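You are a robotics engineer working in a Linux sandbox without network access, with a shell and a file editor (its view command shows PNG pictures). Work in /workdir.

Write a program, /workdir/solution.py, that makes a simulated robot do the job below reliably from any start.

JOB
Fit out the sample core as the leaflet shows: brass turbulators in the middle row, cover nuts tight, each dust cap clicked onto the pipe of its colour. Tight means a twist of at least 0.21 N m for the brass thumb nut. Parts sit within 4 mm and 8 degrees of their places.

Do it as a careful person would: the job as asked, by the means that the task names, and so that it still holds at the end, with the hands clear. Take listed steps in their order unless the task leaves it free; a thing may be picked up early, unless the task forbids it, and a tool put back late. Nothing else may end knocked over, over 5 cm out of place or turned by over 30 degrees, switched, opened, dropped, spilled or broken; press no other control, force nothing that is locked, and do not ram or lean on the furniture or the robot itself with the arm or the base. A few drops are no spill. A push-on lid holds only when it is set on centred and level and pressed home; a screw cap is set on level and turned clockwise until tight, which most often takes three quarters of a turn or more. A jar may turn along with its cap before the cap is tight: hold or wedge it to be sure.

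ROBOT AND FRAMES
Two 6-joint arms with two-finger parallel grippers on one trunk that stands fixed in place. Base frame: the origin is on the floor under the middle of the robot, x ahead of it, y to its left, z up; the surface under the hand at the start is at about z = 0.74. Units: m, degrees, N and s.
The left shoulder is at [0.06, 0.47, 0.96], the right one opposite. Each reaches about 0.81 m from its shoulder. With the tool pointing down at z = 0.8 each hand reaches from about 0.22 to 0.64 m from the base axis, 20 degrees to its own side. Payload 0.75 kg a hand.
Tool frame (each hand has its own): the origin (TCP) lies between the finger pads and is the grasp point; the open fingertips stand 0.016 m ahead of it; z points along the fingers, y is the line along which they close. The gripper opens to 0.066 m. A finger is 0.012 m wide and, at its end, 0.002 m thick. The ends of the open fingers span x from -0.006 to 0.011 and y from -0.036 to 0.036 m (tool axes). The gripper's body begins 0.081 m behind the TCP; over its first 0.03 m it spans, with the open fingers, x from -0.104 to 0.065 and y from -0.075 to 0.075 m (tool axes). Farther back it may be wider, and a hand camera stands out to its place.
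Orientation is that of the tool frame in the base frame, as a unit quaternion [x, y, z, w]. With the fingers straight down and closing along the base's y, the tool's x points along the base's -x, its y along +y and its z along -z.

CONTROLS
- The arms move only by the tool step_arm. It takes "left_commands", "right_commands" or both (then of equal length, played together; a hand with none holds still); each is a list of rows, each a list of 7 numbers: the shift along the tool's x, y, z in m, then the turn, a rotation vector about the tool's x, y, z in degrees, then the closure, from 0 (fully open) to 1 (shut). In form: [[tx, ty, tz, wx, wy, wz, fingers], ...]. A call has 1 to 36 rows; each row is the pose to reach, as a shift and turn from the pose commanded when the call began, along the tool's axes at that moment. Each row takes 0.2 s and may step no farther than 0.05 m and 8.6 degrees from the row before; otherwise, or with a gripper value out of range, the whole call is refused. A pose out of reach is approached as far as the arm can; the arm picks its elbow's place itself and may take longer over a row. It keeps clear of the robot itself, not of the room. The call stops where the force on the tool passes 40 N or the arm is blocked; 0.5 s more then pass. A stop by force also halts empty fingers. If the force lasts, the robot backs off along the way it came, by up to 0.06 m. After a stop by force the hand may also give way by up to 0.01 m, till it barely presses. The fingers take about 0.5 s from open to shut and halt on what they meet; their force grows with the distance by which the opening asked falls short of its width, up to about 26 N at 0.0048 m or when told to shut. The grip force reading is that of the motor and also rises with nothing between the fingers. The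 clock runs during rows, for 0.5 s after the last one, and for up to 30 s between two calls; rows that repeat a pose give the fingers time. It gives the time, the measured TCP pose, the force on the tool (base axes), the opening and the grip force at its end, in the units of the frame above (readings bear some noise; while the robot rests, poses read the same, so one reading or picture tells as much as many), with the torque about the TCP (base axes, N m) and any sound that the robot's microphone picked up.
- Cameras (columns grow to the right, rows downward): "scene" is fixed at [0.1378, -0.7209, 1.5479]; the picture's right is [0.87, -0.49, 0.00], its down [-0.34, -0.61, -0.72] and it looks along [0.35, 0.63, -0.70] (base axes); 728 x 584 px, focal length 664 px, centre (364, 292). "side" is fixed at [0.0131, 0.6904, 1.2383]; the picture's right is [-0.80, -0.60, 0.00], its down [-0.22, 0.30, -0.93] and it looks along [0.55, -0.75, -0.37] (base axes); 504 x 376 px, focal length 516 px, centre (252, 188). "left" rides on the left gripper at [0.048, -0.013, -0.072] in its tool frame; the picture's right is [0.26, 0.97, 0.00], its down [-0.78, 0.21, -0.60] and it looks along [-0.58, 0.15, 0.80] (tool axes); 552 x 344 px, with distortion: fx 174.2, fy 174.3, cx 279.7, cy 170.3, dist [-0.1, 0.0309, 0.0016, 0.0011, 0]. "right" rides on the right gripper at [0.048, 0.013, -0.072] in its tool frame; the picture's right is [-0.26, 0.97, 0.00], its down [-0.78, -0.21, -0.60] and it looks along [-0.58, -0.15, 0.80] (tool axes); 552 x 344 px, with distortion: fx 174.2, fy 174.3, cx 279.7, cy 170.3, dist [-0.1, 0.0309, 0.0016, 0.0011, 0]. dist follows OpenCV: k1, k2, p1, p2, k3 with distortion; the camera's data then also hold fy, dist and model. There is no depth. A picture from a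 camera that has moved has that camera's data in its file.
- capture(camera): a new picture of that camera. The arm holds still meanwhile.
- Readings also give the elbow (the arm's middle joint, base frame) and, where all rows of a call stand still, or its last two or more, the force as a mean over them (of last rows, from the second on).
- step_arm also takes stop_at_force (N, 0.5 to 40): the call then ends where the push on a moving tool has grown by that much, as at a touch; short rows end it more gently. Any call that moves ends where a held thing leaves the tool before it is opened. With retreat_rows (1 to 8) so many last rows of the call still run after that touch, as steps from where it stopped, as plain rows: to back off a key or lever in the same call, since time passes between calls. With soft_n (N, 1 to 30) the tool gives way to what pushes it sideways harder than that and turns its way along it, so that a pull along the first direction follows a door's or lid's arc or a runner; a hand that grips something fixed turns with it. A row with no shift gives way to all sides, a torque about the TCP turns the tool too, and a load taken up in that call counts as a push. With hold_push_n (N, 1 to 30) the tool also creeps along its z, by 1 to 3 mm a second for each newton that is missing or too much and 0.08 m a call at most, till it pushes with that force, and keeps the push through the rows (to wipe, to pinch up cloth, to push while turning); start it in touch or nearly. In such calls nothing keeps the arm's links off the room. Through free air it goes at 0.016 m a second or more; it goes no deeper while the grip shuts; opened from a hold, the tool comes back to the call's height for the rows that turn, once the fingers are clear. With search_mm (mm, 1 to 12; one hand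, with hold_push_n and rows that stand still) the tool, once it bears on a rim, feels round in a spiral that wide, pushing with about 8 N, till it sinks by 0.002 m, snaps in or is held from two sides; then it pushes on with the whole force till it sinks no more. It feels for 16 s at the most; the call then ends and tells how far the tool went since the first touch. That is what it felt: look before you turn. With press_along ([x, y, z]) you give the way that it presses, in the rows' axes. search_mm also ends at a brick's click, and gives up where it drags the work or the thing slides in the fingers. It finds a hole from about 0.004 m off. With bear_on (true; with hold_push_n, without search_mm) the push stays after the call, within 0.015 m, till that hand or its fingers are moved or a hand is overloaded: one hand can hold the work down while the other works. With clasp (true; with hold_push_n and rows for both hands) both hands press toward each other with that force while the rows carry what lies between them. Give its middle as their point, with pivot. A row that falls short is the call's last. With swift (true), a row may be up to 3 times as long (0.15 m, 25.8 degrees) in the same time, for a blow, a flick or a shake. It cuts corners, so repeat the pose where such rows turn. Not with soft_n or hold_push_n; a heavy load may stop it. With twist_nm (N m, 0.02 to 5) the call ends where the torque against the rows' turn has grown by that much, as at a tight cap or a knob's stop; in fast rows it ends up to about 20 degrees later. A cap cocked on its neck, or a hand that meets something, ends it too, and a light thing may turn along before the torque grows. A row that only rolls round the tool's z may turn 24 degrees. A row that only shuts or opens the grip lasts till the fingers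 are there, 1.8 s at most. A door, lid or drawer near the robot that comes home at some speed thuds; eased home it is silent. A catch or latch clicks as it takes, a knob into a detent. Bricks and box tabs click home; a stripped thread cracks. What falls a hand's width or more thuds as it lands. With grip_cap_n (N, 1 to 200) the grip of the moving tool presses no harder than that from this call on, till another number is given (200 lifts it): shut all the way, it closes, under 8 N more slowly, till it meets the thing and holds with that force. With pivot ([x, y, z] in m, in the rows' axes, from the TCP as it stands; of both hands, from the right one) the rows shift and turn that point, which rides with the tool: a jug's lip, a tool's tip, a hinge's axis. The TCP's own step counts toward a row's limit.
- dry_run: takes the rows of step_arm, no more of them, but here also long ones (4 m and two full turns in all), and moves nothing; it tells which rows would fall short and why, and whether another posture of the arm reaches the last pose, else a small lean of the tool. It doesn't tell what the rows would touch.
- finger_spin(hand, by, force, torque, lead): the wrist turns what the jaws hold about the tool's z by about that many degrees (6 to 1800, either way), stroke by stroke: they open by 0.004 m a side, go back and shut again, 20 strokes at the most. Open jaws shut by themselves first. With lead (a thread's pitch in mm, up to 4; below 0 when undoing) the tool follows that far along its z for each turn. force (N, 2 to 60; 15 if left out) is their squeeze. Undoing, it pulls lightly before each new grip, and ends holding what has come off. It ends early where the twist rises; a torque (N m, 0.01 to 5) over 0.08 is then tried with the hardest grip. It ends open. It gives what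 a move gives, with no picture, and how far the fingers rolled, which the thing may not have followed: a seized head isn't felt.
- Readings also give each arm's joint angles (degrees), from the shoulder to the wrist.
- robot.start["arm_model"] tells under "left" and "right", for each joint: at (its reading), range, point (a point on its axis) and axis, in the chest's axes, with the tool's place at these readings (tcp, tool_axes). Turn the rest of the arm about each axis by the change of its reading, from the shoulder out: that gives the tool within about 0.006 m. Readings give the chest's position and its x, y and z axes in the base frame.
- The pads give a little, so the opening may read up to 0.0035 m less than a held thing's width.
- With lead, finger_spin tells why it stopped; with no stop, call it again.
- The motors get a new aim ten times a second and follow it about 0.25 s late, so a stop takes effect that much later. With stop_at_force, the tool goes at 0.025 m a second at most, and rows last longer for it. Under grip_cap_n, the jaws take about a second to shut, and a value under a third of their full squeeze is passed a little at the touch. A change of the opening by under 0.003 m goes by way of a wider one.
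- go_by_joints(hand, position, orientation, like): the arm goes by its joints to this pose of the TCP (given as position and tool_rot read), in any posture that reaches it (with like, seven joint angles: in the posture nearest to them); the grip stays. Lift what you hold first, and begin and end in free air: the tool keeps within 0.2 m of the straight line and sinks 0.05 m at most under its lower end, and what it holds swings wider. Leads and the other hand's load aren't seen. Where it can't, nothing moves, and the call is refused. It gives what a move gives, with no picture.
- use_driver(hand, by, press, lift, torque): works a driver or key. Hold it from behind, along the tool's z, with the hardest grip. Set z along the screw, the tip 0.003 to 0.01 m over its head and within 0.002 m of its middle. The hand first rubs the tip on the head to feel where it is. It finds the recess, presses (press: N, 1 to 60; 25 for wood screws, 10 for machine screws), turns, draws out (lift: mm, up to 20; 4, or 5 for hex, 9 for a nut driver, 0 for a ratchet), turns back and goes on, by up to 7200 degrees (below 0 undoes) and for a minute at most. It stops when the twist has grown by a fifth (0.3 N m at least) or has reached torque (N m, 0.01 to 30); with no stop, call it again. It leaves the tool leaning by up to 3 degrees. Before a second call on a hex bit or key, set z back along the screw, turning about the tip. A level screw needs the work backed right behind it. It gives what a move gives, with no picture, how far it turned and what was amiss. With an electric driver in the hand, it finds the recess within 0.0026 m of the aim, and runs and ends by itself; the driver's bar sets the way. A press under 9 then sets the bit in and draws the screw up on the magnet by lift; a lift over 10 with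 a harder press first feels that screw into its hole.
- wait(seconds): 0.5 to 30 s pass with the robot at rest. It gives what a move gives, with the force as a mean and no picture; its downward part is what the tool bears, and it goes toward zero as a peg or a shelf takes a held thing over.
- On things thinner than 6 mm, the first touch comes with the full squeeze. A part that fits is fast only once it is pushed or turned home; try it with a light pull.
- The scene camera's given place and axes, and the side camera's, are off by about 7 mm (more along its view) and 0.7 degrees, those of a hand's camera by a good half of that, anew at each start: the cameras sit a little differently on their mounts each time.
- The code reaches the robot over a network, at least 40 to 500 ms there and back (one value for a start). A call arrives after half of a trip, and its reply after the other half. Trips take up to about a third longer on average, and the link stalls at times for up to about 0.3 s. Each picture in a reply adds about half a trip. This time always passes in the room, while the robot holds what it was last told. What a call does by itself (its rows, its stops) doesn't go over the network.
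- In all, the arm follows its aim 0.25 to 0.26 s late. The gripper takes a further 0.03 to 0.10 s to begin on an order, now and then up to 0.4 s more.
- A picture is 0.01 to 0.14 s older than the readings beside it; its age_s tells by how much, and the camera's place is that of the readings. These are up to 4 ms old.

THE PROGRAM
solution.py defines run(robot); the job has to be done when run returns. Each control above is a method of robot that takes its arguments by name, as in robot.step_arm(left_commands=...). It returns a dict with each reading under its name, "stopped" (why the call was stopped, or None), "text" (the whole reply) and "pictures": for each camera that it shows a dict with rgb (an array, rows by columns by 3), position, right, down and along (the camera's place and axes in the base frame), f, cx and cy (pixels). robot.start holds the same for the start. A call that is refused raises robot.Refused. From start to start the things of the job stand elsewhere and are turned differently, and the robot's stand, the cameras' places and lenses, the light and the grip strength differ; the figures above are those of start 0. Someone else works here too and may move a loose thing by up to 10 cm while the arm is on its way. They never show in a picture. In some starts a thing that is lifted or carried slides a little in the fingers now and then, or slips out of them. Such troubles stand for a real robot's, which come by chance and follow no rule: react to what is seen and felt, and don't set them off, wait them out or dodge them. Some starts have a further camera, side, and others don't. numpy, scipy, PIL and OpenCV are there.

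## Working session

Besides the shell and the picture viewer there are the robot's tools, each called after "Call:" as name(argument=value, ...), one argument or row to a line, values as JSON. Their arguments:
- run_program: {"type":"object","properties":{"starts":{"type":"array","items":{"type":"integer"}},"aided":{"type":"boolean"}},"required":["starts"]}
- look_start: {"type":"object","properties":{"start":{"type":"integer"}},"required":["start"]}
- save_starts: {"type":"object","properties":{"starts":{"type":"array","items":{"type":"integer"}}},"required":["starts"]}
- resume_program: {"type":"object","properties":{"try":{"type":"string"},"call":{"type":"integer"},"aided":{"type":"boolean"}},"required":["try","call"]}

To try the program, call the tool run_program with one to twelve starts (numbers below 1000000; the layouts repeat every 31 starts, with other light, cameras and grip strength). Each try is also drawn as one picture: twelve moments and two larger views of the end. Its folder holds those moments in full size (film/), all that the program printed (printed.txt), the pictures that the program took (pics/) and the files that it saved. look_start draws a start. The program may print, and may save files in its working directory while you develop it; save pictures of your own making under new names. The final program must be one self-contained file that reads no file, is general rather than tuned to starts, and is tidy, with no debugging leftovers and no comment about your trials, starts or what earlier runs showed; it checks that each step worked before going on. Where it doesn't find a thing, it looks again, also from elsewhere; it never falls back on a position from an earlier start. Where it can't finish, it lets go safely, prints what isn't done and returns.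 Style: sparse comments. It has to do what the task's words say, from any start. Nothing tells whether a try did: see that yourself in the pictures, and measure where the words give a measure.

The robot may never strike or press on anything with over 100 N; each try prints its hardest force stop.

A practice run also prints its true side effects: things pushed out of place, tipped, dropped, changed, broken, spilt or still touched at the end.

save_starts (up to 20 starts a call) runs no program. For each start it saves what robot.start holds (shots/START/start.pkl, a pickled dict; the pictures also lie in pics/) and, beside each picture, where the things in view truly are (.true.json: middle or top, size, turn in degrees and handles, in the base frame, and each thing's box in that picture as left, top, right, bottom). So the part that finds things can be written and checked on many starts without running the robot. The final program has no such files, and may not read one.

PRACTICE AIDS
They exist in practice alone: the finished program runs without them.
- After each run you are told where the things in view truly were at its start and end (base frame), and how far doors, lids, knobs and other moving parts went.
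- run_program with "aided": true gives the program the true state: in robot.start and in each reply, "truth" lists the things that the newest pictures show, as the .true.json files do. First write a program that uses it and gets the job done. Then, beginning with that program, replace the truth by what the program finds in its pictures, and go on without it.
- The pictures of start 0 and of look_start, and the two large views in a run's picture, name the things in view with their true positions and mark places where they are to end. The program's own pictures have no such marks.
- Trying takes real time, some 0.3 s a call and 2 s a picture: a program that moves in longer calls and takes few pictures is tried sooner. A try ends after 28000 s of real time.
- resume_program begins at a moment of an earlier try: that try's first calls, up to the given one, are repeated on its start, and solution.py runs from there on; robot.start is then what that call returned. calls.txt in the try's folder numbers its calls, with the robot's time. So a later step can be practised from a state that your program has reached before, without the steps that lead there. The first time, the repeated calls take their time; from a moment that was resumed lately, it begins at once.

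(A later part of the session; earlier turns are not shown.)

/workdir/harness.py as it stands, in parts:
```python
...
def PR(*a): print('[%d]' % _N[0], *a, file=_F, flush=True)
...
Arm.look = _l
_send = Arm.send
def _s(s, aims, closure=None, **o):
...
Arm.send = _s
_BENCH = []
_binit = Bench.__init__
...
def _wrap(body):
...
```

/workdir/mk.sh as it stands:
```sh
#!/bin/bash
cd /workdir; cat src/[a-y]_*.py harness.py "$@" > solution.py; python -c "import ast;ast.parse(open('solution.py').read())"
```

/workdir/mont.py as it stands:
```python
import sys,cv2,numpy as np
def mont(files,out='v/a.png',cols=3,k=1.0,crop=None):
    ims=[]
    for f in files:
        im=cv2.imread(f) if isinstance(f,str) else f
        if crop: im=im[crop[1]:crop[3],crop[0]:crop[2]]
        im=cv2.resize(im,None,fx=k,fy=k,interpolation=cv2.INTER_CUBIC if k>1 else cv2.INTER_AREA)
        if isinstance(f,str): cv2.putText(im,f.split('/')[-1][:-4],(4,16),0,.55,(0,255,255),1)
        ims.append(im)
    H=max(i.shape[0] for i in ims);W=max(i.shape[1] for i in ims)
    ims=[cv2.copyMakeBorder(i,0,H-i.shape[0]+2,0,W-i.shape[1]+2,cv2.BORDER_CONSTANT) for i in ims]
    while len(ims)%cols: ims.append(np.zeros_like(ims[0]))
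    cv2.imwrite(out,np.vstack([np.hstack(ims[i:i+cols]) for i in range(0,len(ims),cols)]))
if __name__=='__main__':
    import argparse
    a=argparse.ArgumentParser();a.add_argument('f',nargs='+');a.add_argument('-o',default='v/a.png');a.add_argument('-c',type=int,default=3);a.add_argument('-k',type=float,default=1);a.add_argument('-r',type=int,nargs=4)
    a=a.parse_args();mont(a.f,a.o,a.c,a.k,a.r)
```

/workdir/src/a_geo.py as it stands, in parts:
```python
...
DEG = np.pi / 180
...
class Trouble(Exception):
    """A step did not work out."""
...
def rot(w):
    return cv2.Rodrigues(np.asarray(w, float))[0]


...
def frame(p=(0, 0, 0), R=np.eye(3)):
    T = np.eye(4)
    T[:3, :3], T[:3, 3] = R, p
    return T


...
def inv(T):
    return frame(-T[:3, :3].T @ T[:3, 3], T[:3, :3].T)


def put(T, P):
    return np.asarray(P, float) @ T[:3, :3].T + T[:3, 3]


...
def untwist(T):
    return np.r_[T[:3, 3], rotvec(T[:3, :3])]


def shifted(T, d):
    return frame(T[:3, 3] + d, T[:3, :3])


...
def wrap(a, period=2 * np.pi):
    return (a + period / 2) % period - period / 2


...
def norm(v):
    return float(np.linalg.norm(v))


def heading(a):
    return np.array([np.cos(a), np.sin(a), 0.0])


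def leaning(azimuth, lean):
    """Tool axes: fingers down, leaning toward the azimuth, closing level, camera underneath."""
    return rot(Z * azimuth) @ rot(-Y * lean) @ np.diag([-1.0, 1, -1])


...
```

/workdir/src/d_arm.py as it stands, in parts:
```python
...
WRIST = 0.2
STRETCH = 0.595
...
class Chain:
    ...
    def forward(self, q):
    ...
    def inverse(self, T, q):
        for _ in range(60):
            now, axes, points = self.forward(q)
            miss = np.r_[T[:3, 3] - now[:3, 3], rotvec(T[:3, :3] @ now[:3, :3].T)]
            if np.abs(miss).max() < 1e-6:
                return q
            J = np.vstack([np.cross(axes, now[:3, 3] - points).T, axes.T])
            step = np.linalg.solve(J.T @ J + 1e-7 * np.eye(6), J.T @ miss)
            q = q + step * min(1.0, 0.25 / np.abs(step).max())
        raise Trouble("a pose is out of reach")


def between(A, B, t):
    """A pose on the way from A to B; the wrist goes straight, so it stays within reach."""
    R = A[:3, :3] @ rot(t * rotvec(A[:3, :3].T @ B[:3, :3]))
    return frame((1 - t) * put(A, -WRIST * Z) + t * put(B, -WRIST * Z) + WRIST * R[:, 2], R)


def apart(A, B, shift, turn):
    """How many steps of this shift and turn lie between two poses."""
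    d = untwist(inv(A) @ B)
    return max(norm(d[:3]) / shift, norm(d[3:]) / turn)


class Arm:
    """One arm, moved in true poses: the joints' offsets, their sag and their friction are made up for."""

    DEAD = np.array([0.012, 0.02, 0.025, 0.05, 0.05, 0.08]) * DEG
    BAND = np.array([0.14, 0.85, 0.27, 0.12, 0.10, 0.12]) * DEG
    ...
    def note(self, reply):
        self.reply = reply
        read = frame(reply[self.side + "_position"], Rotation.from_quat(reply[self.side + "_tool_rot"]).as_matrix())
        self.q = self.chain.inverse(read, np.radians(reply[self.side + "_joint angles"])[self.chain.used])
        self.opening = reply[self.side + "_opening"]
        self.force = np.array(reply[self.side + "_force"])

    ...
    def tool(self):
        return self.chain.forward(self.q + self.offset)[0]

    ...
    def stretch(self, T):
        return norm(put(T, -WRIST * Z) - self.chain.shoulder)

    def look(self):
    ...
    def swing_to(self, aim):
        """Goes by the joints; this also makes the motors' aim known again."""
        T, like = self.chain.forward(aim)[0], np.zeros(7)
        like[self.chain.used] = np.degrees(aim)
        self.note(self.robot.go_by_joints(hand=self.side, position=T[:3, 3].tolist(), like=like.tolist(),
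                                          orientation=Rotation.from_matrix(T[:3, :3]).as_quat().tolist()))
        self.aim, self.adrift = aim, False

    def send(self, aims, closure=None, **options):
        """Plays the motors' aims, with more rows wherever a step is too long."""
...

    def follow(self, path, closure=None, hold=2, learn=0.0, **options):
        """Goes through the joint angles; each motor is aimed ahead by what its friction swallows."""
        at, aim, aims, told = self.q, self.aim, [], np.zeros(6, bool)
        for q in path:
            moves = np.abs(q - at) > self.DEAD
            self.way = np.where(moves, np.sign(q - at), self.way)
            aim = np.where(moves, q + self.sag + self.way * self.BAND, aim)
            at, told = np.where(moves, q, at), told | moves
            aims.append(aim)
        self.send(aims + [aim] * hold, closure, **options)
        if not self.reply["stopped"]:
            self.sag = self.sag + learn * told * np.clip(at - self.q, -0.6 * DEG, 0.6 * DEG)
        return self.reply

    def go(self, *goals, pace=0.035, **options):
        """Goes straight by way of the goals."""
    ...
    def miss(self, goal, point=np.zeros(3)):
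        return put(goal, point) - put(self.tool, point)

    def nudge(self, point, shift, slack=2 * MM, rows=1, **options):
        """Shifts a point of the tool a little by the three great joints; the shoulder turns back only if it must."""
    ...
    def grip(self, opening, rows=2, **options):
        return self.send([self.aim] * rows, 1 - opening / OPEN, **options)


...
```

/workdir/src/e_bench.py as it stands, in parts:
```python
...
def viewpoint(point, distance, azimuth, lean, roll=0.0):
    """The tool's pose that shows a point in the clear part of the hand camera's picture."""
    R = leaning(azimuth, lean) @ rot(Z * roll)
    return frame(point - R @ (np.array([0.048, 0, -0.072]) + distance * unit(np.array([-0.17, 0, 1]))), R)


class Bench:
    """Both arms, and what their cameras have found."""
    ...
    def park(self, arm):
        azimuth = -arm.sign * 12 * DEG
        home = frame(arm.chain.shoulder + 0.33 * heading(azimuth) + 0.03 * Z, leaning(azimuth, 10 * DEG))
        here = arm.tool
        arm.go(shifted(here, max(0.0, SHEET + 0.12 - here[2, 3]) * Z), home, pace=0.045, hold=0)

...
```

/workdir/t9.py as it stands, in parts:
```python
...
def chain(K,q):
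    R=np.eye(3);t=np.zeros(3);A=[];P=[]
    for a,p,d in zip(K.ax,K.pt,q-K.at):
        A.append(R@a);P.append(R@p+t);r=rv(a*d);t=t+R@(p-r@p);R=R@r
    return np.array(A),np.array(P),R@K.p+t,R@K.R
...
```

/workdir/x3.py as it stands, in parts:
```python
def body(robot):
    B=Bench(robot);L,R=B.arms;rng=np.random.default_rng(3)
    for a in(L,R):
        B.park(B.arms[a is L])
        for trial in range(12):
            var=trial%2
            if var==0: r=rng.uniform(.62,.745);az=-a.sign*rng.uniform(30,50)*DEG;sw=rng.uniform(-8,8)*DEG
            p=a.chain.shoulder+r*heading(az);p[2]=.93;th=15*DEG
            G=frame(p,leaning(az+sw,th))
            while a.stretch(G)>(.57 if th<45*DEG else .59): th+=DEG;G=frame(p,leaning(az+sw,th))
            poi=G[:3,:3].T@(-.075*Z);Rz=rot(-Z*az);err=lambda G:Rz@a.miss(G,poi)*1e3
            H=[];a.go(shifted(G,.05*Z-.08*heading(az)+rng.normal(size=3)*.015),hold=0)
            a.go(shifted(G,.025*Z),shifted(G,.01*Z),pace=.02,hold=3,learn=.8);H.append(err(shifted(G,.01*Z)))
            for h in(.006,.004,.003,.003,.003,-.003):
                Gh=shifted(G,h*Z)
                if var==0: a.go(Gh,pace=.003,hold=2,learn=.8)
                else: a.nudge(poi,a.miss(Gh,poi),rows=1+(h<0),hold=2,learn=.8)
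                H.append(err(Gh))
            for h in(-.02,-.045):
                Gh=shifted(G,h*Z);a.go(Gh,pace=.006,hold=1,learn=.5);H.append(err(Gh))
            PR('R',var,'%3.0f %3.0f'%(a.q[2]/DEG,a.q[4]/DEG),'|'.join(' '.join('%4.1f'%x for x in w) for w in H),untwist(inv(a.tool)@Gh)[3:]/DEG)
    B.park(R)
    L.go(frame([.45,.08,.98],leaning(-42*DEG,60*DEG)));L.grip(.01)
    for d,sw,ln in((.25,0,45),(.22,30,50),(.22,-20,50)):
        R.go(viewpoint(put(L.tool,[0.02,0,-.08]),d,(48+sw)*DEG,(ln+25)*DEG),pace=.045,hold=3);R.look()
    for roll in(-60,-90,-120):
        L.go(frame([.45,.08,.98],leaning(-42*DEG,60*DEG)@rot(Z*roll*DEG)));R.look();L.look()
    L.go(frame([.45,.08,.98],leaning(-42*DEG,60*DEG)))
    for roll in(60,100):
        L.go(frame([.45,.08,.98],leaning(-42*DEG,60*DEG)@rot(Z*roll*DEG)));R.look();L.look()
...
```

```bash
cd /workdir; python - <<'EOF'
s=open('src/d_arm.py').read()
s=s.replace('''        raise Trouble("a pose is out of reach")

''','''        raise Trouble("a pose is out of reach")

    def posture(self, T):
        """The joint angles for a pose, with the elbow up and the forearm rolled least."""
        to, home = (put(P, -WRIST * Z) - self.shoulder for P in (T, self.tcp))
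        if norm(to) > STRETCH + 0.004:
            raise Trouble("a pose is out of reach")
        q = self.at.copy()
        q[0] += wrap(np.arctan2(to[1], to[0]) - np.arctan2(home[1], home[0])) * self.axes[0, 2]
        for _ in range(12):
            now, axes, points = self.forward(q)
            wrist = put(now, -WRIST * Z)
            step = np.linalg.solve(np.cross(axes[:3], wrist - points[:3]).T, self.shoulder + to - wrist)
            q[:3] += step * min(1.0, 0.3 / max(np.abs(step).max(), 1e-9))
        q[3:] = 0, 0.7, 0
        q = wrap(self.inverse(T, q))
        return wrap(q * (1, 1, 1, 1, -1, 1) + np.array([0, 0, 0, np.pi, 0, np.pi])) if abs(q[3]) > 105 * DEG else q

''',1)
s=s.replace('''    def follow(self, path, closure=None, hold=2, learn=0.0, **options):''','''    def follow(self, path, closure=None, hold=2, learn=0.0, exact=False, **options):''')
s=s.replace('''        self.send(aims + [aim] * hold, closure, **options)
''','''        if exact:
            self.swing_to(aim)
        else:
            self.send(aims + [aim] * hold, closure, **options)
''')
open('src/d_arm.py','w').write(s)
h=open('harness.py').read()
a=h.index('_send = Arm.send');b=h.index('_BENCH = []')
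h=h[:a]+'''def _rec(s, q0, what, o=''):
    r = s.reply
    _MV.append(dict(n=_N[0], side=s.side, q0=q0, q=s.q, aim=s.aim, way=s.way.copy(), sag=s.sag.copy(), F=s.force, M=r[s.side + '_moment'], rows=what, op=s.opening, t=r['time_s']))
    PR('  mv', s.side[0], what, s.tool[:3, 3] * 1e3, 'q', np.round(s.q / DEG), 'lag', (s.aim - s.q) / DEG, 'F', s.force, 'M', r[s.side + '_moment'], 'op %.1f %.1f' % (s.opening * 1e3, r[s.side + '_gripper_force']), 't', r['time_s'], o or '')
_send, _swing = Arm.send, Arm.swing_to
def _s(s, aims, closure=None, **o):
    q0 = s.q; r = _send(s, aims, closure, **o); _rec(s, q0, len(aims), o); return r
def _sw(s, aim):
    q0 = s.q; r = _swing(s, aim); _rec(s, q0, 0); return r
Arm.send, Arm.swing_to = _s, _sw
'''+h[b:]
open('harness.py','w').write(h)
EOF
cat > x4.py <<'EOF'
def body(robot):
    B=Bench(robot);L,R=B.arms;rng=np.random.default_rng(3)
    B.park(R);a=L
    for trial in range(16):
        var=trial%2
        if var==0: r=rng.uniform(.62,.745);az=-a.sign*rng.uniform(30,50)*DEG;sw=rng.uniform(-8,8)*DEG
        p=a.chain.shoulder+r*heading(az);p[2]=.93;th=15*DEG
        G=frame(p,leaning(az+sw,th))
        while a.stretch(G)>(.57 if th<45*DEG else .59): th+=DEG;G=frame(p,leaning(az+sw,th))
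        poi=G[:3,:3].T@(-.075*Z);Rz=rot(-Z*az);err=lambda G:Rz@a.miss(G,poi)*1e3
        H=[];a.go(shifted(G,.05*Z-.08*heading(az)+rng.normal(size=3)*.015),hold=0)
        a.go(shifted(G,.025*Z),hold=0);a.go(shifted(G,.01*Z),exact=True,learn=.8);H.append(err(shifted(G,.01*Z)))
        for h in(.006,.004,.003,.003,.003,-.003):
            Gh=shifted(G,h*Z)
            if var==0: a.go(Gh,exact=True,learn=.8)
            else: a.nudge(poi,a.miss(Gh,poi),exact=True,learn=.8)
            H.append(err(Gh))
        a.note(robot.wait(seconds=1.5));H.append(err(Gh))
        for h in(-.02,-.045):
            Gh=shifted(G,h*Z);a.go(Gh,exact=True,learn=.5);H.append(err(Gh))
        PR('R',var,'%3.0f %3.0f'%(a.q[2]/DEG,a.q[4]/DEG),'|'.join(' '.join('%4.1f'%x for x in w) for w in H),untwist(inv(a.tool)@Gh)[3:]/DEG)
    G=frame([.45,.08,.98],leaning(-42*DEG,60*DEG));L.swing_to(L.chain.posture(G)+L.sag);L.grip(.01)
    for d,sw,ln in((.22,30,30),(.22,-20,30),(.22,0,45)):
        R.swing_to(R.chain.posture(viewpoint(put(L.tool,[0.02,0,-.08]),d,(48+sw)*DEG,(ln+25)*DEG))+R.sag);R.look()
    for roll in(-45,-90,-135,45,90):
        L.swing_to(L.chain.posture(G@frame(R=rot(Z*roll*DEG)))+L.sag);R.look()
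run=_wrap(body)
EOF
./mk.sh x4.py
```

```text
(no output)
```

Call:
run_program(
  starts=[0],
)

```text
start 0: the program ran to its end; ended at 247 s after 217 calls; force stops 0; side effects: none; picture: runs/012_start0/film.png
truly, at the start (base frame, m): steel turbulator middle [0.429, 0.25, 0.786], turned -86.0 degrees; steel turbulator middle [0.447, 0.172, 0.786], turned -77.0 degrees; steel turbulator middle [0.473, 0.261, 0.786], turned -68.0 degrees; steel turbulator middle [0.483, 0.222, 0.786], turned -86.0 degrees; steel turbulator middle [0.527, 0.232, 0.786], turned -77.0 degrees; steel turbulator middle [0.537, 0.194, 0.786], turned -68.0 degrees; steel turbulator middle [0.563, 0.282, 0.786], turned -86.0 degrees; steel turbulator middle [0.572, 0.243, 0.786], turned -77.0 degrees; brass turbulator middle [0.438, 0.211, 0.786], turned -68.0 degrees; brass turbulator middle [0.492, 0.183, 0.786], turned -86.0 degrees; brass turbulator middle [0.518, 0.271, 0.786], turned -77.0 degrees; header gasket middle [0.502, -0.328, 0.757], turned -75.0 degrees; header cover middle [0.675, -0.349, 0.765], turned -96.0 degrees; brass thumb nut middle [0.377, -0.04, 0.747], turned -120.0 degrees; brass thumb nut middle [0.282, -0.318, 0.747], turned -72.0 degrees; red dust cap middle [0.322, -0.043, 0.748], turned -20.0 degrees
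truly, at the end (base frame, m): steel turbulator middle [0.429, 0.25, 0.786], turned -86.0 degrees; steel turbulator middle [0.447, 0.172, 0.786], turned -77.0 degrees; steel turbulator middle [0.473, 0.261, 0.786], turned -68.0 degrees; steel turbulator middle [0.483, 0.222, 0.786], turned -86.0 degrees; steel turbulator middle [0.527, 0.232, 0.786], turned -77.0 degrees; steel turbulator middle [0.537, 0.194, 0.786], turned -68.0 degrees; steel turbulator middle [0.563, 0.282, 0.786], turned -86.0 degrees; steel turbulator middle [0.572, 0.243, 0.786], turned -77.0 degrees; brass turbulator middle [0.438, 0.211, 0.786], turned -68.0 degrees; brass turbulator middle [0.492, 0.183, 0.786], turned -86.0 degrees; brass turbulator middle [0.518, 0.271, 0.786], turned -77.0 degrees; header gasket middle [0.502, -0.328, 0.757], turned -75.0 degrees; header cover middle [0.675, -0.349, 0.765], turned -96.0 degrees; brass thumb nut middle [0.377, -0.04, 0.747], turned -120.0 degrees; brass thumb nut middle [0.282, -0.318, 0.747], turned -72.0 degrees; red dust cap middle [0.322, -0.043, 0.748], turned -20.0 degrees
```

```bash
cd /workdir; grep -h ' R ' runs/012_start0/log.txt | cut -d' ' -f3- | sort -s -k1,1 | cut -c1-200; sed -n 8,22p runs/012_start0/log.txt | cut -c1-200; tail -3 runs/012_start0/log.txt | cut -c1-200
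```

```text
0  58  53 -1.6  0.4 -1.5|-0.3  0.6  0.4| 0.0 -1.8 -0.0| 0.5  0.5  1.4| 2.0  0.9  6.0| 0.5  0.4  1.3| 0.4  0.8 -0.2| 0.2  0.7 -0.3|-1.2  0.1 -4.1|-0.7  0.2 -4.4 [-0.26  0.31  0.16]
0  57  52  0.4 -0.1  0.7|-0.1 -0.6 -0.3| 0.1 -0.0  0.8| 0.0  0.1  0.1| 0.4 -0.2  0.4| 0.1  0.7  0.5|-1.2  1.4 -1.3|-0.2  1.4  0.2| 0.7  1.0 -0.7| 0.4 -1.5 -0.2 [-0.01 -0.35  0.24]
0  50  34 -0.4 -0.3 -1.3| 0.7 -0.2  2.5|-0.3  0.3  0.3| 1.3 -0.4  2.2| 0.3  0.9  0.9| 0.2  1.0  0.4|-1.1 -1.0 -0.9|-0.1 -0.2 -0.7|-0.4  0.4 -4.3| 0.1  2.0 -2.2 [-0.46  0.07  0.16]
0  45  35  0.1 -0.5  2.0| 0.8  0.4  0.8| 0.6 -0.3 -0.0| 0.0  0.9 -0.1|-0.1 -0.2 -0.5|-0.2  0.0  2.6|-0.5 -0.1  0.6| 0.0 -0.1  1.4|-1.0  0.2 -4.9|-0.3 -0.3 -3.5 [-0.17  0.05  0.08]
0  47  34  0.4 -0.7 -0.0| 1.2 -0.8  0.8| 0.0  0.2  1.0| 0.1  0.7  0.4| 0.1  1.2  0.2|-0.4  0.4  1.4| 0.0 -0.2 -0.9| 0.1 -0.2  0.2| 0.2  0.3  0.4|-0.2  0.0 -3.1 [ 0.05  0.07 -0.1 ]
0  42  32 -0.6  1.1  1.3| 0.2  0.1  0.6|-0.0 -0.7 -1.2| 0.4 -0.1  3.1| 0.2 -0.0 -0.5|-0.3 -0.5  1.9| 0.9 -0.3  0.6| 1.0 -0.2  2.1|-0.9 -0.0 -4.0|-0.9 -0.2 -2.2 [-0.1   0.05 -0.2 ]
0  56  47 -0.6 -0.2 -2.8| 0.3 -0.0  0.4| 0.1 -0.3  0.6|-0.5  1.3 -0.0| 1.6 -0.8  4.9| 1.1  0.1  3.6| 0.3 -0.5  2.1| 0.5 -0.3  1.6|-1.0  0.5 -9.2|-0.9  0.8 -5.3 [-0.07  0.31 -0.03]
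0  43  29 -0.3  0.2  1.9| 1.0  0.2  4.0| 0.5 -0.0  1.5|-0.9  1.4 -1.2|-0.6  0.7 -1.1| 1.8 -1.5  6.5|-1.9 -0.9 -6.7|-2.4 -1.0 -7.2|-0.9 -0.1 -4.0|-0.1  1.2 -1.6 [-0.33  0.18  0.03]
1  57  53 -0.2 -0.9  2.1|-0.7  0.9 -2.3|-1.0  0.4 -3.3| 0.5 -0.4  1.5| 1.2 -0.3  4.1| 0.3  0.2  0.9|-0.7  0.5 -1.5|-0.9  0.2 -1.2| 0.0  0.3  0.5|-0.5 -0.3 -1.0 [0.  0.  0.1]
1  58  51  0.2  0.1  0.1| 0.3 -0.4  1.2|-0.2 -0.7 -0.6|-0.5  0.4 -0.7|-0.9 -0.3  0.1| 0.7 -0.1  3.2| 0.6  0.2  0.4| 0.4  0.4  0.9| 0.0  0.1  4.7|-1.7 -0.2 -3.7 [-0.01  0.5   0.06]
1  50  34 -1.1 -0.7 -0.9| 1.0  0.1  2.0| 0.4  1.3  0.3|-0.7  0.2 -1.0| 1.0 -1.7  2.2|-0.0  0.9  1.9| 0.1  0.5 -0.7|-0.9 -1.4 -1.4|-0.4  1.1  0.5| 0.3 -0.4 -2.6 [ 0.27 -0.08  0.14]
1  45  35  1.2  0.9  8.7|-0.5  0.4 -0.7| 0.7 -0.3  3.0| 0.2  0.9 -2.4|-2.0 -0.7 -5.0| 1.0 -0.2  2.1| 0.1 -0.4 -4.3|-0.3 -0.1 -4.4|-0.4 -1.1  0.6|-0.6 -0.4 -2.9 [0.19 0.13 0.29]
1  47  34 -1.9  0.9 -4.7| 0.8  0.2  2.1| 0.4  0.2  2.3|-1.0 -0.6  0.9| 2.6 -0.3  5.8| 0.7 -0.1  4.9|-1.5  0.6 -5.9|-1.7  0.8 -6.0|-1.2  0.9 -2.5|-1.0  0.7 -2.5 [-0.24  0.21  0.02]
1  44  31  0.5 -0.9  0.2|-1.7  0.3 -4.8| 0.7  0.1  3.7| 1.6 -0.2  5.6|-1.1 -0.5  1.0| 1.5  0.7  5.9|-1.4 -0.1 -6.8|-1.8 -0.5 -6.9|-0.1 -0.4  2.6|-1.1  0.8 -5.0 [-0.23  0.6   0.07]
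1  56  46 -0.2 -0.2 -2.4|-1.2  1.4 -1.0|-0.1 -1.3  0.7| 2.3  0.3  4.3| 1.4  0.0  3.8|-1.4 -0.4 -0.7|-0.6 -0.0  0.2|-0.0  0.3  1.2|-0.9  0.1  4.0|-2.2 -1.4 -4.6 [ 0.16  0.82 -0.41]
1  43  28  1.3 -1.0  8.0|-0.2 -0.2  3.5| 0.5 -0.1  6.0| 3.2 -0.3  5.9|-1.0 -0.3 -3.7| 0.0 -0.1 -1.7|-0.9  0.6 -8.3|-1.3  0.8 -8.6|-2.7 -0.1 -8.5|-3.5 -0.7 -8.9 [-0.08  1.15 -0.21]
[12]   mv l 0 [579.1 112.  934. ] q [35. 43. 52. -3. 60.  6.] lag [-0.07 -0.26 -0.47 -0.03  0.18 -0.13] F [-0.4  0.7  1. ] M [-0.03, -0.01, -0.02] op 66.2 0.1 t 14.3 
[13]   mv l 0 [577.9 110.3 931.6] q [36. 43. 52. -3. 61.  6.] lag [ 0.13 -0.51 -0.51  0.23 -0.09  0.01] F [-0.4  0.3  2.4] M [0.11, 0.06, -0.04] op 66.2 0.0 t 15.2 
[14]   mv l 0 [576.9 110.8 927. ] q [35. 43. 52. -2. 60.  6.] lag [-0.12 -2.44 -0.5  -0.08  0.15 -0.05] F [ 9.5 -6.7  0.4] M [0.07, 0.05, 0.01] op 66.2 0.0 t 16.2 
[15]   mv l 0 [577.9 110.2 931.7] q [36. 43. 52. -3. 61.  6.] lag [ 0.06 -2.67 -0.58  0.12 -0.09  0.12] F [ 1.1 -0.8 -2.3] M [-0.04, -0.09, 0.01] op 66.2 0.1 t 17.1 
[16]   mv l 0 [577.9 110.2 927.2] q [36. 43. 52. -3. 60.  7.] lag [-0.24 -2.77  0.29  0.29 -0.67 -0.16] F [ 8.2 -6.5  1. ] M [0.07, 0.13, 0.0] op 66.2 0.1 t 18.0 
[18]   mv l 0 [578.8 110.5 914.1] q [35. 43. 55. -3. 56.  7.] lag [-0.13 -0.58 -0.01 -0.12 -0.28 -0.14] F [ 1.  -1.6  2.5] M [0.07, 0.12, 0.0] op 66.2 0.0 t 21.1 
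[19]   mv l 0 [578.6 110.6 889.4] q [35. 44. 58. -3. 53.  7.] lag [ 0.15 -0.39  0.09 -0.38 -0.5   0.28] F [ 0.9 -2.2  2.4] M [0.05, 0.1, 0.01] op 66.2 0.0 t 22.0 
[19] R 0  58  53 -1.6  0.4 -1.5|-0.3  0.6  0.4| 0.0 -1.8 -0.0| 0.5  0.5  1.4| 2.0  0.9  6.0| 0.5  0.4  1.3| 0.4  0.8 -0.2| 0.2  0.7 -0.3|-1.2  0.1 -4.1|-0.7  0.2 -4.4 [-0.26  0.31  0.16]
[20]   mv l 4 [484.4 152.8 966.4] q [38. 19. 85. -5. 50. 10.] lag [ 0.21 -2.56  0.31 -0.07 -0.06  0.37] F [ 5.5 -4.3 -0.3] M [-0.12, -0.06, -0.02] op 66.2 0.1 t 23.7 
[21]   mv l 3 [578.3 111.8 954. ] q [35. 42. 49. -3. 64.  6.] lag [-0.16 -0.23 -1.37  0.28  0.47 -0.32] F [-7.6  5.  -1.2] M [-0.02, -0.06, 0.02] op 66.2 0.1 t 25.0 
[22]   mv l 0 [578.8 111.2 937.9] q [35. 43. 51. -3. 61.  6.] lag [ 0.13 -0.6  -0.32  0.17  0.02 -0.05] F [ 2.7 -1.8  1.4] M [0.08, 0.13, 0.05] op 66.2 0.0 t 25.9 
[23]   mv l 0 [578.2 109.4 938.3] q [36. 43. 51. -3. 61.  6.] lag [ 0.02 -0.57 -0.45  0.26 -0.19 -0.26] F [-9.3  6.1 -0.9] M [-0.11, -0.08, -0.01] op 66.2 0.1 t 26.8 
[24]   mv l 0 [578.7 109.6 937.3] q [36. 43. 51. -3. 61.  6.] lag [-0.26 -0.28 -0.48  0.17 -0.05  0.09] F [-2.4  1.5  1.2] M [0.08, 0.14, 0.01] op 66.2 0.1 t 27.7 
[25]   mv l 0 [578.6 110.8 931.5] q [35. 43. 51. -3. 61.  6.] lag [-0.18 -0.44 -0.03  0.08 -0.07 -0.08] F [-2.7  2.5  0.8] M [-0.02, -0.1, 0.01] op 66.2 0.1 t 28.6 
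[26]   mv l 0 [578.3 110.9 928.9] q [35. 44. 51. -3. 61.  6.] lag [ 0.11 -0.64 -0.73  0.09 -0.06  0.01] F [-4.4  3.1 -0.9] M [0.02, 0.14, 0.01] op 66.2 0.0 t 29.4 
[212]   mv l 0 [451.4  80.4 978.4] q [ 46.  13. 109.  63.  -5.  74.] lag [-0.   -1.88 -0.23 -2.43 -0.07  2.43] F [ 1.6 -1.9 -0.8] M [-0.04, -0.06, 0.1] op 10.1 0.0 t 241.2 
[214]   mv l 0 [451.6  79.7 979.8] q [  46.   13.  109.   59.   -5. -102.] lag [ 0.02 -1.85 -0.24  3.02 -0.02 -3.18] F [ 1.9 -2.2 -1.3] M [0.02, 0.08, -0.06] op 10.1 0.0 t 244.6 
[216]   mv l 0 [451.5  79.8 980. ] q [  46.   13.  109.   60.   -5. -148.] lag [-0.01 -1.81 -0.24  1.73  0.02 -2.06] F [ 3.  -2.6 -1.4] M [0.04, -0.01, -0.01] op 10.1 0.2 t 246.3 
```

```bash
cd /workdir; cat > a1.py <<'EOF'
from dev import *
L=pickle.load(open('runs/012_start0/log.pkl','rb'))
M=[m for m in L['moves'] if m['side']=='left']
prev=M[37]
for m in M[38:47]+M[59:69]:
    print(m['n'],'%2d'%m['rows'],' | '.join('%5.2f %5.2f (%5.2f)'%((m['aim']-prev['aim'])[j]/DEG,(m['q']-m['q0'])[j]/DEG,(m['aim']-m['q'])[j]/DEG) for j in range(6)),m['F']);prev=m
EOF
python a1.py; cd runs/012_start0/pics; python ../../../mont.py $(ls *_right.png | tail -8) -o ../../../v/a.png -c 3
```

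```text
48  0  0.27  0.04 ( 0.08) |  0.15  0.07 (-0.46) | -0.10 -0.07 (-0.48) |  0.00 -0.18 ( 0.20) |  0.00 -0.07 (-0.42) |  0.00  0.10 ( 0.01) [-6.   5.8 -0.1]
49  0  0.06  0.11 ( 0.03) |  0.13  0.11 (-0.43) |  0.00 -0.03 (-0.46) |  0.00 -0.05 ( 0.25) |  0.00 -0.08 (-0.34) |  0.00  0.12 (-0.12) [-5.3  3.7 -0.1]
50  0 -0.30 -0.17 (-0.10) |  0.00  0.02 (-0.45) |  0.63  0.14 ( 0.04) |  0.00  0.30 (-0.05) |  0.00 -0.24 (-0.10) |  0.00 -0.15 ( 0.03) [ 1.7 -0.3  1.4]
51  0  0.28  0.02 ( 0.16) |  0.00  0.09 (-0.54) |  0.19  0.31 (-0.08) |  0.00  0.01 (-0.06) |  0.00 -0.02 (-0.08) |  0.00 -0.06 ( 0.09) [ 1.4 -0.4  3. ]
52  0  0.00  0.05 ( 0.11) |  0.55  0.41 (-0.41) | -0.82 -0.22 (-0.69) |  0.00 -0.06 ( 0.00) |  0.00  0.05 (-0.13) |  0.00  0.07 ( 0.03) [-8.4  6.9 -1.4]
54  0 -0.29 -0.03 (-0.15) | -2.18 -0.07 (-2.74) |  4.91  4.33 ( 0.24) |  0.00  0.00 (-0.04) | -5.25 -5.00 (-0.61) |  0.00 -0.05 ( 0.09) [ 8.1 -7.5  0. ]
55  0 -0.01 -0.05 (-0.11) |  2.63  0.30 (-0.42) |  2.76  2.93 ( 0.07) |  0.00  0.05 (-0.09) | -3.87 -4.12 (-0.36) |  0.20  0.12 ( 0.16) [-0.2 -0.9  1.6]
56  3 -6.54 -6.37 (-0.28) | -14.19 -12.28 (-2.33) | 13.10 13.75 (-0.58) | 16.31 15.45 ( 0.77) | -17.63 -17.87 (-0.12) | -23.01 -22.22 (-0.63) [ 7.6 -5.3 -0.2]
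57  3  2.84  2.48 ( 0.09) | 19.30 16.81 ( 0.15) | -29.06 -27.56 (-2.08) | -6.10 -5.40 ( 0.07) | 10.29  9.58 ( 0.59) |  8.15  7.53 (-0.01) [-8.6  6.7 -1.6]
71  0  0.02  0.10 ( 0.10) |  0.71  0.42 (-0.51) |  2.73  0.17 (-0.34) |  0.61 -0.21 ( 0.20) | -2.57  0.16 (-0.02) | -0.59  0.16 (-0.06) [-6.4  3.2 -0.4]
72  0  0.00  0.08 ( 0.03) |  0.21  0.32 (-0.61) | -0.85 -0.58 (-0.60) |  0.00 -0.04 ( 0.24) |  0.00  0.35 (-0.37) |  0.00  0.31 (-0.37) [-8.3  6.   0.2]
73  0 -0.30 -0.19 (-0.08) |  0.19  0.06 (-0.48) | -0.22 -0.02 (-0.80) |  0.00  0.52 (-0.28) |  0.00 -0.27 (-0.09) |  0.00 -0.52 ( 0.15) [-9.7  6.  -0.7]
74  0 -0.03 -0.06 (-0.06) |  0.00  0.03 (-0.52) |  0.74  0.32 (-0.38) |  0.00 -0.42 ( 0.14) |  0.00  0.06 (-0.15) |  0.00  0.33 (-0.18) [-7.4  5.   0.2]
75  0  0.41  0.14 ( 0.21) |  0.00  0.10 (-0.62) | -0.75 -0.15 (-0.99) |  0.00  0.33 (-0.19) |  0.00 -0.13 (-0.02) |  0.00 -0.35 ( 0.17) [-7.7  4.8 -0.2]
76  0 -0.35 -0.03 (-0.11) |  0.57  0.41 (-0.47) | -0.17 -0.26 (-0.89) |  0.00  0.04 (-0.23) |  0.00  0.13 (-0.15) |  0.00 -0.27 ( 0.45) [-9.4  6.6  0.1]
78  0  0.27  0.07 ( 0.13) | -1.76  0.09 (-2.41) |  4.37  3.74 ( 0.02) |  1.20  1.64 (-0.18) | -4.25 -4.20 (-0.17) | -1.59 -1.80 ( 0.17) [ 8.7 -5.2 -0.2]
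79  0 -0.30  0.03 (-0.20) |  3.06  1.01 (-0.36) |  2.20  2.31 (-0.09) |  0.99  0.22 ( 0.60) | -3.53 -3.34 (-0.36) | -1.29 -0.46 (-0.66) [ 0.6 -0.8  2.1]
80  5 -1.10 -1.18 (-0.12) | -26.48 -24.31 (-2.53) | 24.01 24.29 (-0.37) | -19.91 -19.09 (-0.23) |  0.22 -0.37 ( 0.24) | 27.68 26.73 ( 0.29) [ 6.3 -5.1 -0.4]
81  3 -1.39 -1.54 ( 0.03) | 26.88 24.21 ( 0.14) | -38.53 -36.69 (-2.20) |  3.28  2.84 ( 0.21) | 12.61 12.08 ( 0.77) | -4.34 -4.03 (-0.03) [-10.1   5.7  -0.9]
```

View /workdir/v/a.png

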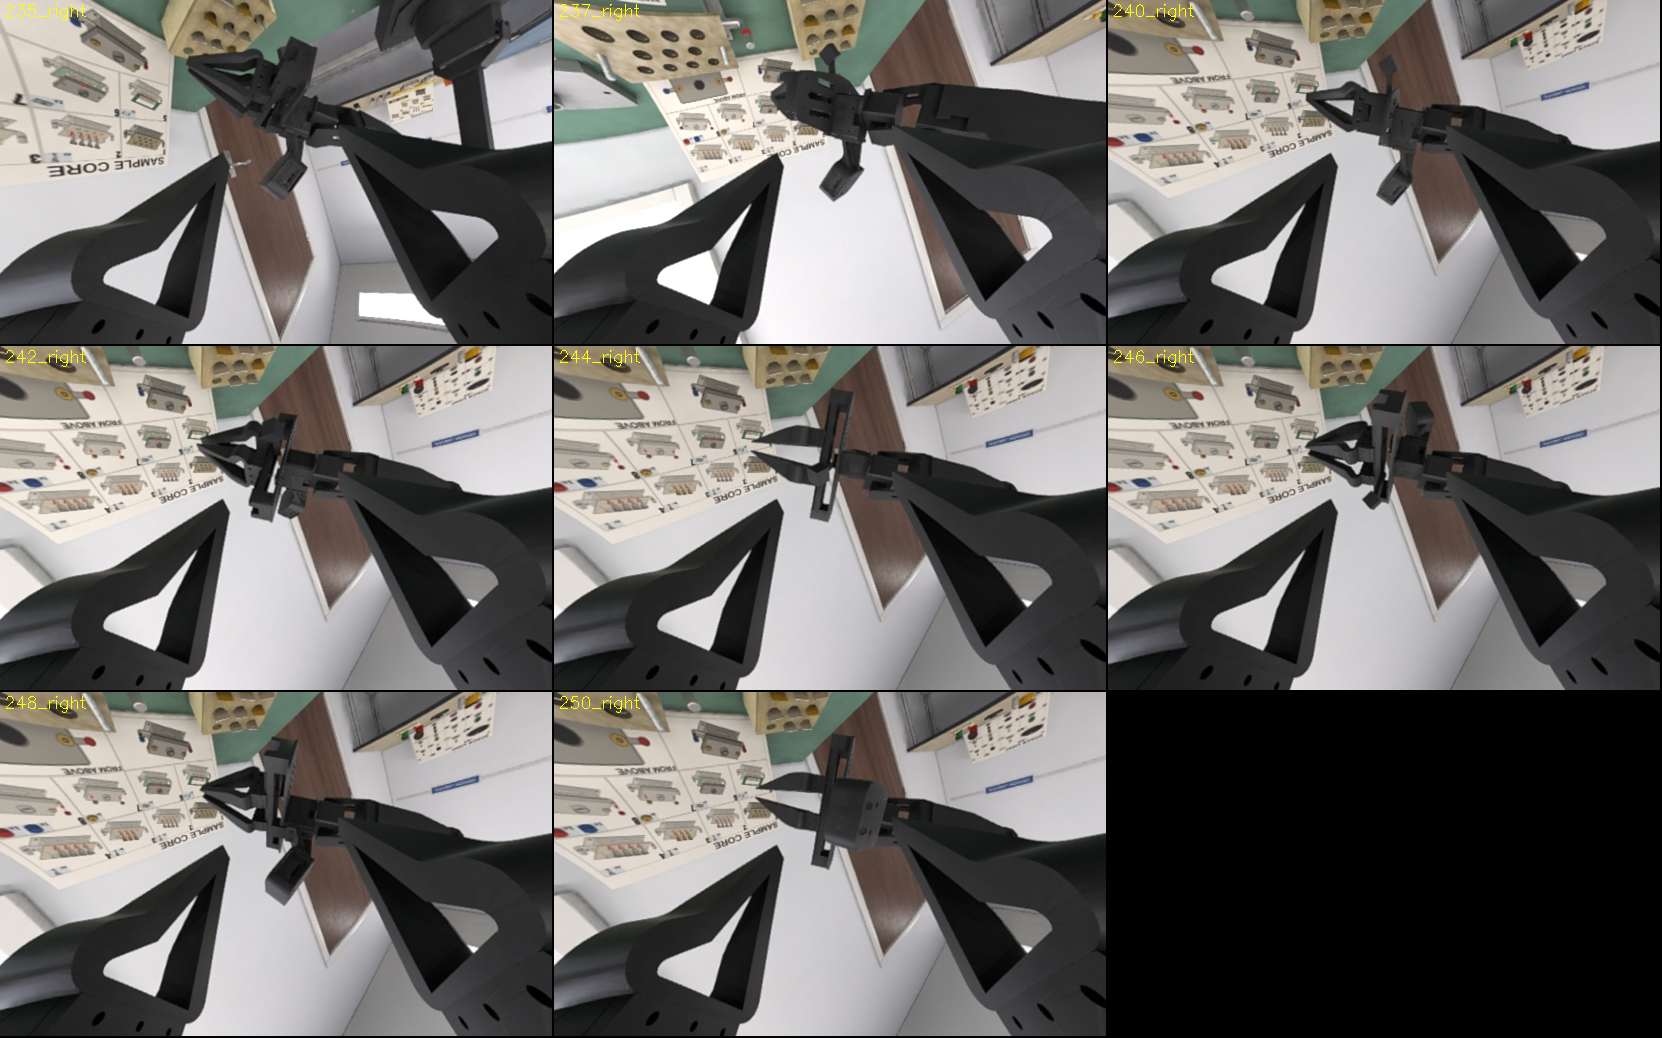

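```bash
cd /workdir; ls runs/012_start0; sed -n 48,52p runs/012_start0/calls.txt | cut -c1-400; cat > x5.py <<'EOF'
def body(robot):
    B=Bench(robot);L,R=B.arms;rng=np.random.default_rng(3)
    B.park(R);a=L
    G=frame([.55,.04,.9],leaning(-42*DEG,35*DEG));a.go(shifted(G,.03*Z),G)
    def show(k):
        q=a.q.copy();j=np.array(a.reply['left_joint angles'])[a.chain.used];v=a.look()
        PR('R %-6s'%k,'aim',(a.aim-A0)/DEG,'pose',(q-A0)/DEG,'cam',(v.q-A0)/DEG,'jnt',j-A0/DEG)
    A0=a.aim.copy();show('go')
    a.note(robot.wait(seconds=1));show('wait')
    for k in range(3): a.swing_to(a.aim);show('same')
    for k in range(5): a.swing_to(a.aim+np.array([.08,0,0,0,0,0])*DEG);show('waist')
    for k in range(3): a.send([a.aim]);show('still')
    for k in range(5): a.swing_to(a.aim+np.array([0,.1,-.15,0,0,0])*DEG);show('sh/el')
    for k in range(5): a.send([a.aim+np.array([-.08,0,0,0,0,0])*DEG]);show('waist')
    for k in range(6):
        a.send([a.chain.inverse(shifted(a.chain.forward(a.aim)[0],-.001*Z),a.aim)]);show('z')
run=_wrap(body)
EOF
./mk.sh x5.py
```

```text
calls.txt
film
film.png
log.pkl
log.txt
pics
printed.txt
solution.py
48 54.3 s go_by_joints
49 55.2 s go_by_joints
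50 56.1 s go_by_joints
51 57.0 s go_by_joints
52 57.9 s go_by_joints
```

Call:
run_program(
  starts=[0],
)

```text
start 0: the program ran to its end; ended at 44 s after 65 calls; force stops 0; side effects: none; picture: runs/013_start0/film.png
truly, at the start (base frame, m): steel turbulator middle [0.429, 0.25, 0.786], turned -86.0 degrees; steel turbulator middle [0.447, 0.172, 0.786], turned -77.0 degrees; steel turbulator middle [0.473, 0.261, 0.786], turned -68.0 degrees; steel turbulator middle [0.483, 0.222, 0.786], turned -86.0 degrees; steel turbulator middle [0.527, 0.232, 0.786], turned -77.0 degrees; steel turbulator middle [0.537, 0.194, 0.786], turned -68.0 degrees; steel turbulator middle [0.563, 0.282, 0.786], turned -86.0 degrees; steel turbulator middle [0.572, 0.243, 0.786], turned -77.0 degrees; brass turbulator middle [0.438, 0.211, 0.786], turned -68.0 degrees; brass turbulator middle [0.492, 0.183, 0.786], turned -86.0 degrees; brass turbulator middle [0.518, 0.271, 0.786], turned -77.0 degrees; header gasket middle [0.502, -0.328, 0.757], turned -75.0 degrees; header cover middle [0.675, -0.349, 0.765], turned -96.0 degrees; brass thumb nut middle [0.377, -0.04, 0.747], turned -120.0 degrees; brass thumb nut middle [0.282, -0.318, 0.747], turned -72.0 degrees; red dust cap middle [0.322, -0.043, 0.748], turned -20.0 degrees
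truly, at the end (base frame, m): steel turbulator middle [0.429, 0.25, 0.786], turned -86.0 degrees; steel turbulator middle [0.447, 0.172, 0.786], turned -77.0 degrees; steel turbulator middle [0.473, 0.261, 0.786], turned -68.0 degrees; steel turbulator middle [0.483, 0.222, 0.786], turned -86.0 degrees; steel turbulator middle [0.527, 0.232, 0.786], turned -77.0 degrees; steel turbulator middle [0.537, 0.194, 0.786], turned -68.0 degrees; steel turbulator middle [0.563, 0.282, 0.786], turned -86.0 degrees; steel turbulator middle [0.572, 0.243, 0.786], turned -77.0 degrees; brass turbulator middle [0.438, 0.211, 0.786], turned -68.0 degrees; brass turbulator middle [0.492, 0.183, 0.786], turned -86.0 degrees; brass turbulator middle [0.518, 0.271, 0.786], turned -77.0 degrees; header gasket middle [0.502, -0.328, 0.757], turned -75.0 degrees; header cover middle [0.675, -0.349, 0.765], turned -96.0 degrees; brass thumb nut middle [0.377, -0.04, 0.747], turned -120.0 degrees; brass thumb nut middle [0.282, -0.318, 0.747], turned -72.0 degrees; red dust cap middle [0.322, -0.043, 0.748], turned -20.0 degrees
```

```bash
cd /workdir; grep -h ' R ' runs/013_start0/log.txt | cut -d' ' -f3- | cut -c1-200; tail -1 runs/013_start0/log.txt | cut -c1-200
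```

```text
go     aim [0. 0. 0. 0. 0. 0.] pose [ 0.04  0.83 -0.53  0.17  0.28 -0.22] cam [ 0.03  0.8  -0.4  -0.06  0.34 -0.05] jnt [ 0.03  0.81 -0.61  0.    0.48 -0.01]
wait   aim [0. 0. 0. 0. 0. 0.] pose [ 0.04  0.86 -0.53  0.01  0.39  0.02] cam [ 0.02  0.84 -0.32 -0.06  0.3  -0.03] jnt [ 0.03  0.91 -0.51  0.    0.38 -0.01]
same   aim [0. 0. 0. 0. 0. 0.] pose [0.04 0.88 0.23 0.06 0.09 0.03] cam [-0.    0.89  0.39 -0.07  0.04 -0.04] jnt [ 0.03  0.91  0.19  0.    0.18 -0.01]
same   aim [0. 0. 0. 0. 0. 0.] pose [0.04 0.88 0.32 0.06 0.01 0.03] cam [-0.    0.91  0.38 -0.07  0.05 -0.04] jnt [ 0.03  0.91  0.29  0.    0.08 -0.01]
same   aim [0. 0. 0. 0. 0. 0.] pose [ 0.05  0.99  0.09  0.    0.28 -0.04] cam [-0.    0.91  0.44 -0.07  0.02 -0.05] jnt [ 0.03  0.91  0.29  0.    0.08 -0.01]
waist  aim [0.08 0.   0.   0.   0.   0.  ] pose [ 0.05  0.97  0.17  0.    0.22 -0.05] cam [-0.01  0.86  0.56 -0.05 -0.04 -0.04] jnt [ 0.03  0.91  0.29  0.    0.08 -0.01]
waist  aim [0.16 0.   0.   0.   0.   0.  ] pose [ 0.05  0.97  0.23 -0.    0.16 -0.04] cam [ 0.02  0.86  0.58 -0.12 -0.04  0.06] jnt [ 0.03  0.91  0.29 -0.1   0.08  0.09]
waist  aim [0.24 0.   0.   0.   0.   0.  ] pose [ 0.06  1.    0.19  0.03  0.31 -0.01] cam [ 0.03  0.87  0.64 -0.13 -0.06  0.07] jnt [ 0.03  0.91  0.39 -0.1   0.08  0.09]
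waist  aim [0.32 0.   0.   0.   0.   0.  ] pose [ 0.18  1.02  0.27 -0.07  0.21  0.17] cam [ 0.16  0.91  0.6  -0.21 -0.    0.22] jnt [ 0.23  1.01  0.39 -0.2   0.08  0.29]
waist  aim [0.4 0.  0.  0.  0.  0. ] pose [ 0.23  0.98  0.41  0.32  0.03 -0.27] cam [ 0.2   0.88  0.7   0.2  -0.08 -0.26] jnt [ 0.23  1.01  0.39  0.3   0.08 -0.21]
still  aim [0.4 0.  0.  0.  0.  0. ] pose [ 0.25  0.99  0.43  0.31 -0.   -0.25] cam [ 0.21  0.88  0.74  0.2  -0.1  -0.26] jnt [ 0.23  1.01  0.39  0.3   0.08 -0.21]
still  aim [0.4 0.  0.  0.  0.  0. ] pose [ 0.25  0.98  0.47  0.3  -0.03 -0.24] cam [ 0.22  0.91  0.71  0.2  -0.1  -0.25] jnt [ 0.23  1.01  0.39  0.3   0.08 -0.21]
still  aim [0.4 0.  0.  0.  0.  0. ] pose [ 0.25  0.99  0.48  0.3  -0.05 -0.24] cam [ 0.22  0.9   0.75  0.2  -0.12 -0.25] jnt [ 0.23  1.01  0.39  0.3  -0.02 -0.21]
sh/el  aim [ 0.4   0.1  -0.15  0.    0.    0.  ] pose [ 0.27  0.99  0.49  0.29 -0.06 -0.22] cam [ 0.22  0.91  0.75  0.21 -0.12 -0.26] jnt [ 0.23  1.01  0.49  0.3  -0.02 -0.21]
sh/el  aim [ 0.4  0.2 -0.3  0.   0.   0. ] pose [ 0.26  1.01  0.46  0.3  -0.05 -0.23] cam [ 0.23  0.92  0.73  0.21 -0.13 -0.26] jnt [ 0.23  1.01  0.49  0.3  -0.02 -0.21]
sh/el  aim [ 0.4   0.3  -0.45  0.    0.    0.  ] pose [ 0.27  1.04  0.35  0.29  0.02 -0.21] cam [ 0.24  0.92  0.72  0.22 -0.14 -0.26] jnt [ 0.23  1.01  0.39  0.3  -0.02 -0.21]
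sh/el  aim [ 0.4  0.4 -0.6  0.   0.   0. ] pose [ 0.25  1.08 -0.05  0.36  0.11 -0.31] cam [ 0.26  0.96  0.28  0.2  -0.05 -0.23] jnt [ 0.33  1.01  0.09  0.3   0.08 -0.21]
sh/el  aim [ 0.4   0.5  -0.75  0.    0.    0.  ] pose [ 0.27  1.11 -0.12  0.35  0.15 -0.29] cam [ 0.27  0.99  0.21  0.19 -0.04 -0.23] jnt [ 0.33  1.01 -0.01  0.3   0.08 -0.21]
waist  aim [ 0.32  0.5  -0.75  0.    0.    0.  ] pose [ 0.31  1.08 -0.24  0.25  0.2  -0.18] cam [ 0.23  1.02  0.02  0.23  0.09 -0.29] jnt [ 0.33  1.01 -0.21  0.3   0.18 -0.21]
waist  aim [ 0.24  0.5  -0.75  0.    0.    0.  ] pose [ 0.31  1.12 -0.4   0.32  0.31 -0.38] cam [ 0.23  1.02 -0.05  0.29  0.12 -0.43] jnt [ 0.33  1.11 -0.31  0.4   0.28 -0.41]
waist  aim [ 0.16  0.5  -0.75  0.    0.    0.  ] pose [ 0.22  1.17 -0.56  0.13  0.34 -0.24] cam [ 0.23  1.03 -0.15 -0.36 -0.13  0.17] jnt [ 0.23  1.11 -0.41  0.1   0.28 -0.11]
waist  aim [ 0.08  0.5  -0.75  0.    0.    0.  ] pose [ 0.22  1.22 -0.41 -0.19 -0.05  0.04] cam [ 0.21  1.08  0.03 -0.41 -0.34  0.19] jnt [ 0.23  1.11 -0.21 -0.3  -0.22  0.19]
waist  aim [ 0.    0.5  -0.75  0.    0.    0.  ] pose [ 0.21  1.19 -0.29 -0.18 -0.13  0.03] cam [ 0.2   1.1   0.05 -0.4  -0.36  0.19] jnt [ 0.23  1.11 -0.11 -0.3  -0.22  0.19]
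z      aim [-0.    0.56 -0.66  0.   -0.15 -0.  ] pose [ 0.2   1.2  -0.28 -0.17 -0.16  0.  ] cam [ 0.2   1.11  0.08 -0.41 -0.37  0.19] jnt [ 0.23  1.11 -0.11 -0.3  -0.22  0.19]
z      aim [-0.    0.62 -0.58  0.01 -0.29 -0.01] pose [ 0.21  1.24 -0.31 -0.29 -0.29  0.2 ] cam [ 0.2   1.06  0.19 -0.41 -0.61  0.2 ] jnt [ 0.23  1.21 -0.11 -0.3  -0.42  0.19]
z      aim [-0.    0.68 -0.49  0.01 -0.44 -0.01] pose [ 0.22  1.23 -0.17 -0.29 -0.42  0.2 ] cam [ 0.18  1.08  0.25 -0.4  -0.64  0.18] jnt [ 0.23  1.21 -0.11 -0.3  -0.42  0.19]
z      aim [-0.    0.74 -0.4   0.01 -0.58 -0.01] pose [ 0.21  1.26 -0.18 -0.29 -0.43  0.19] cam [ 0.18  1.18  0.12 -0.4  -0.64  0.21] jnt [ 0.23  1.21 -0.11 -0.3  -0.52  0.19]
z      aim [-0.    0.8  -0.32  0.01 -0.73 -0.02] pose [ 0.22  1.22  0.23 -0.34 -0.91  0.23] cam [ 0.17  1.2   0.43 -0.42 -1.04  0.2 ] jnt [ 0.23  1.21  0.19 -0.3  -0.92  0.19]
z      aim [-0.    0.86 -0.24  0.02 -0.87 -0.02] pose [ 0.21  1.23  0.29 -0.34 -0.98  0.21] cam [ 0.16  1.18  0.51 -0.39 -1.07  0.16] jnt [ 0.23  1.21  0.29 -0.3  -0.92  0.09]
[65] R z      aim [-0.    0.86 -0.24  0.02 -0.87 -0.02] pose [ 0.21  1.23  0.29 -0.34 -0.98  0.21] cam [ 0.16  1.18  0.51 -0.39 -1.07  0.16] jnt [ 0.23  1.21  0.29 -0.3  -0.92  0.09]
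```

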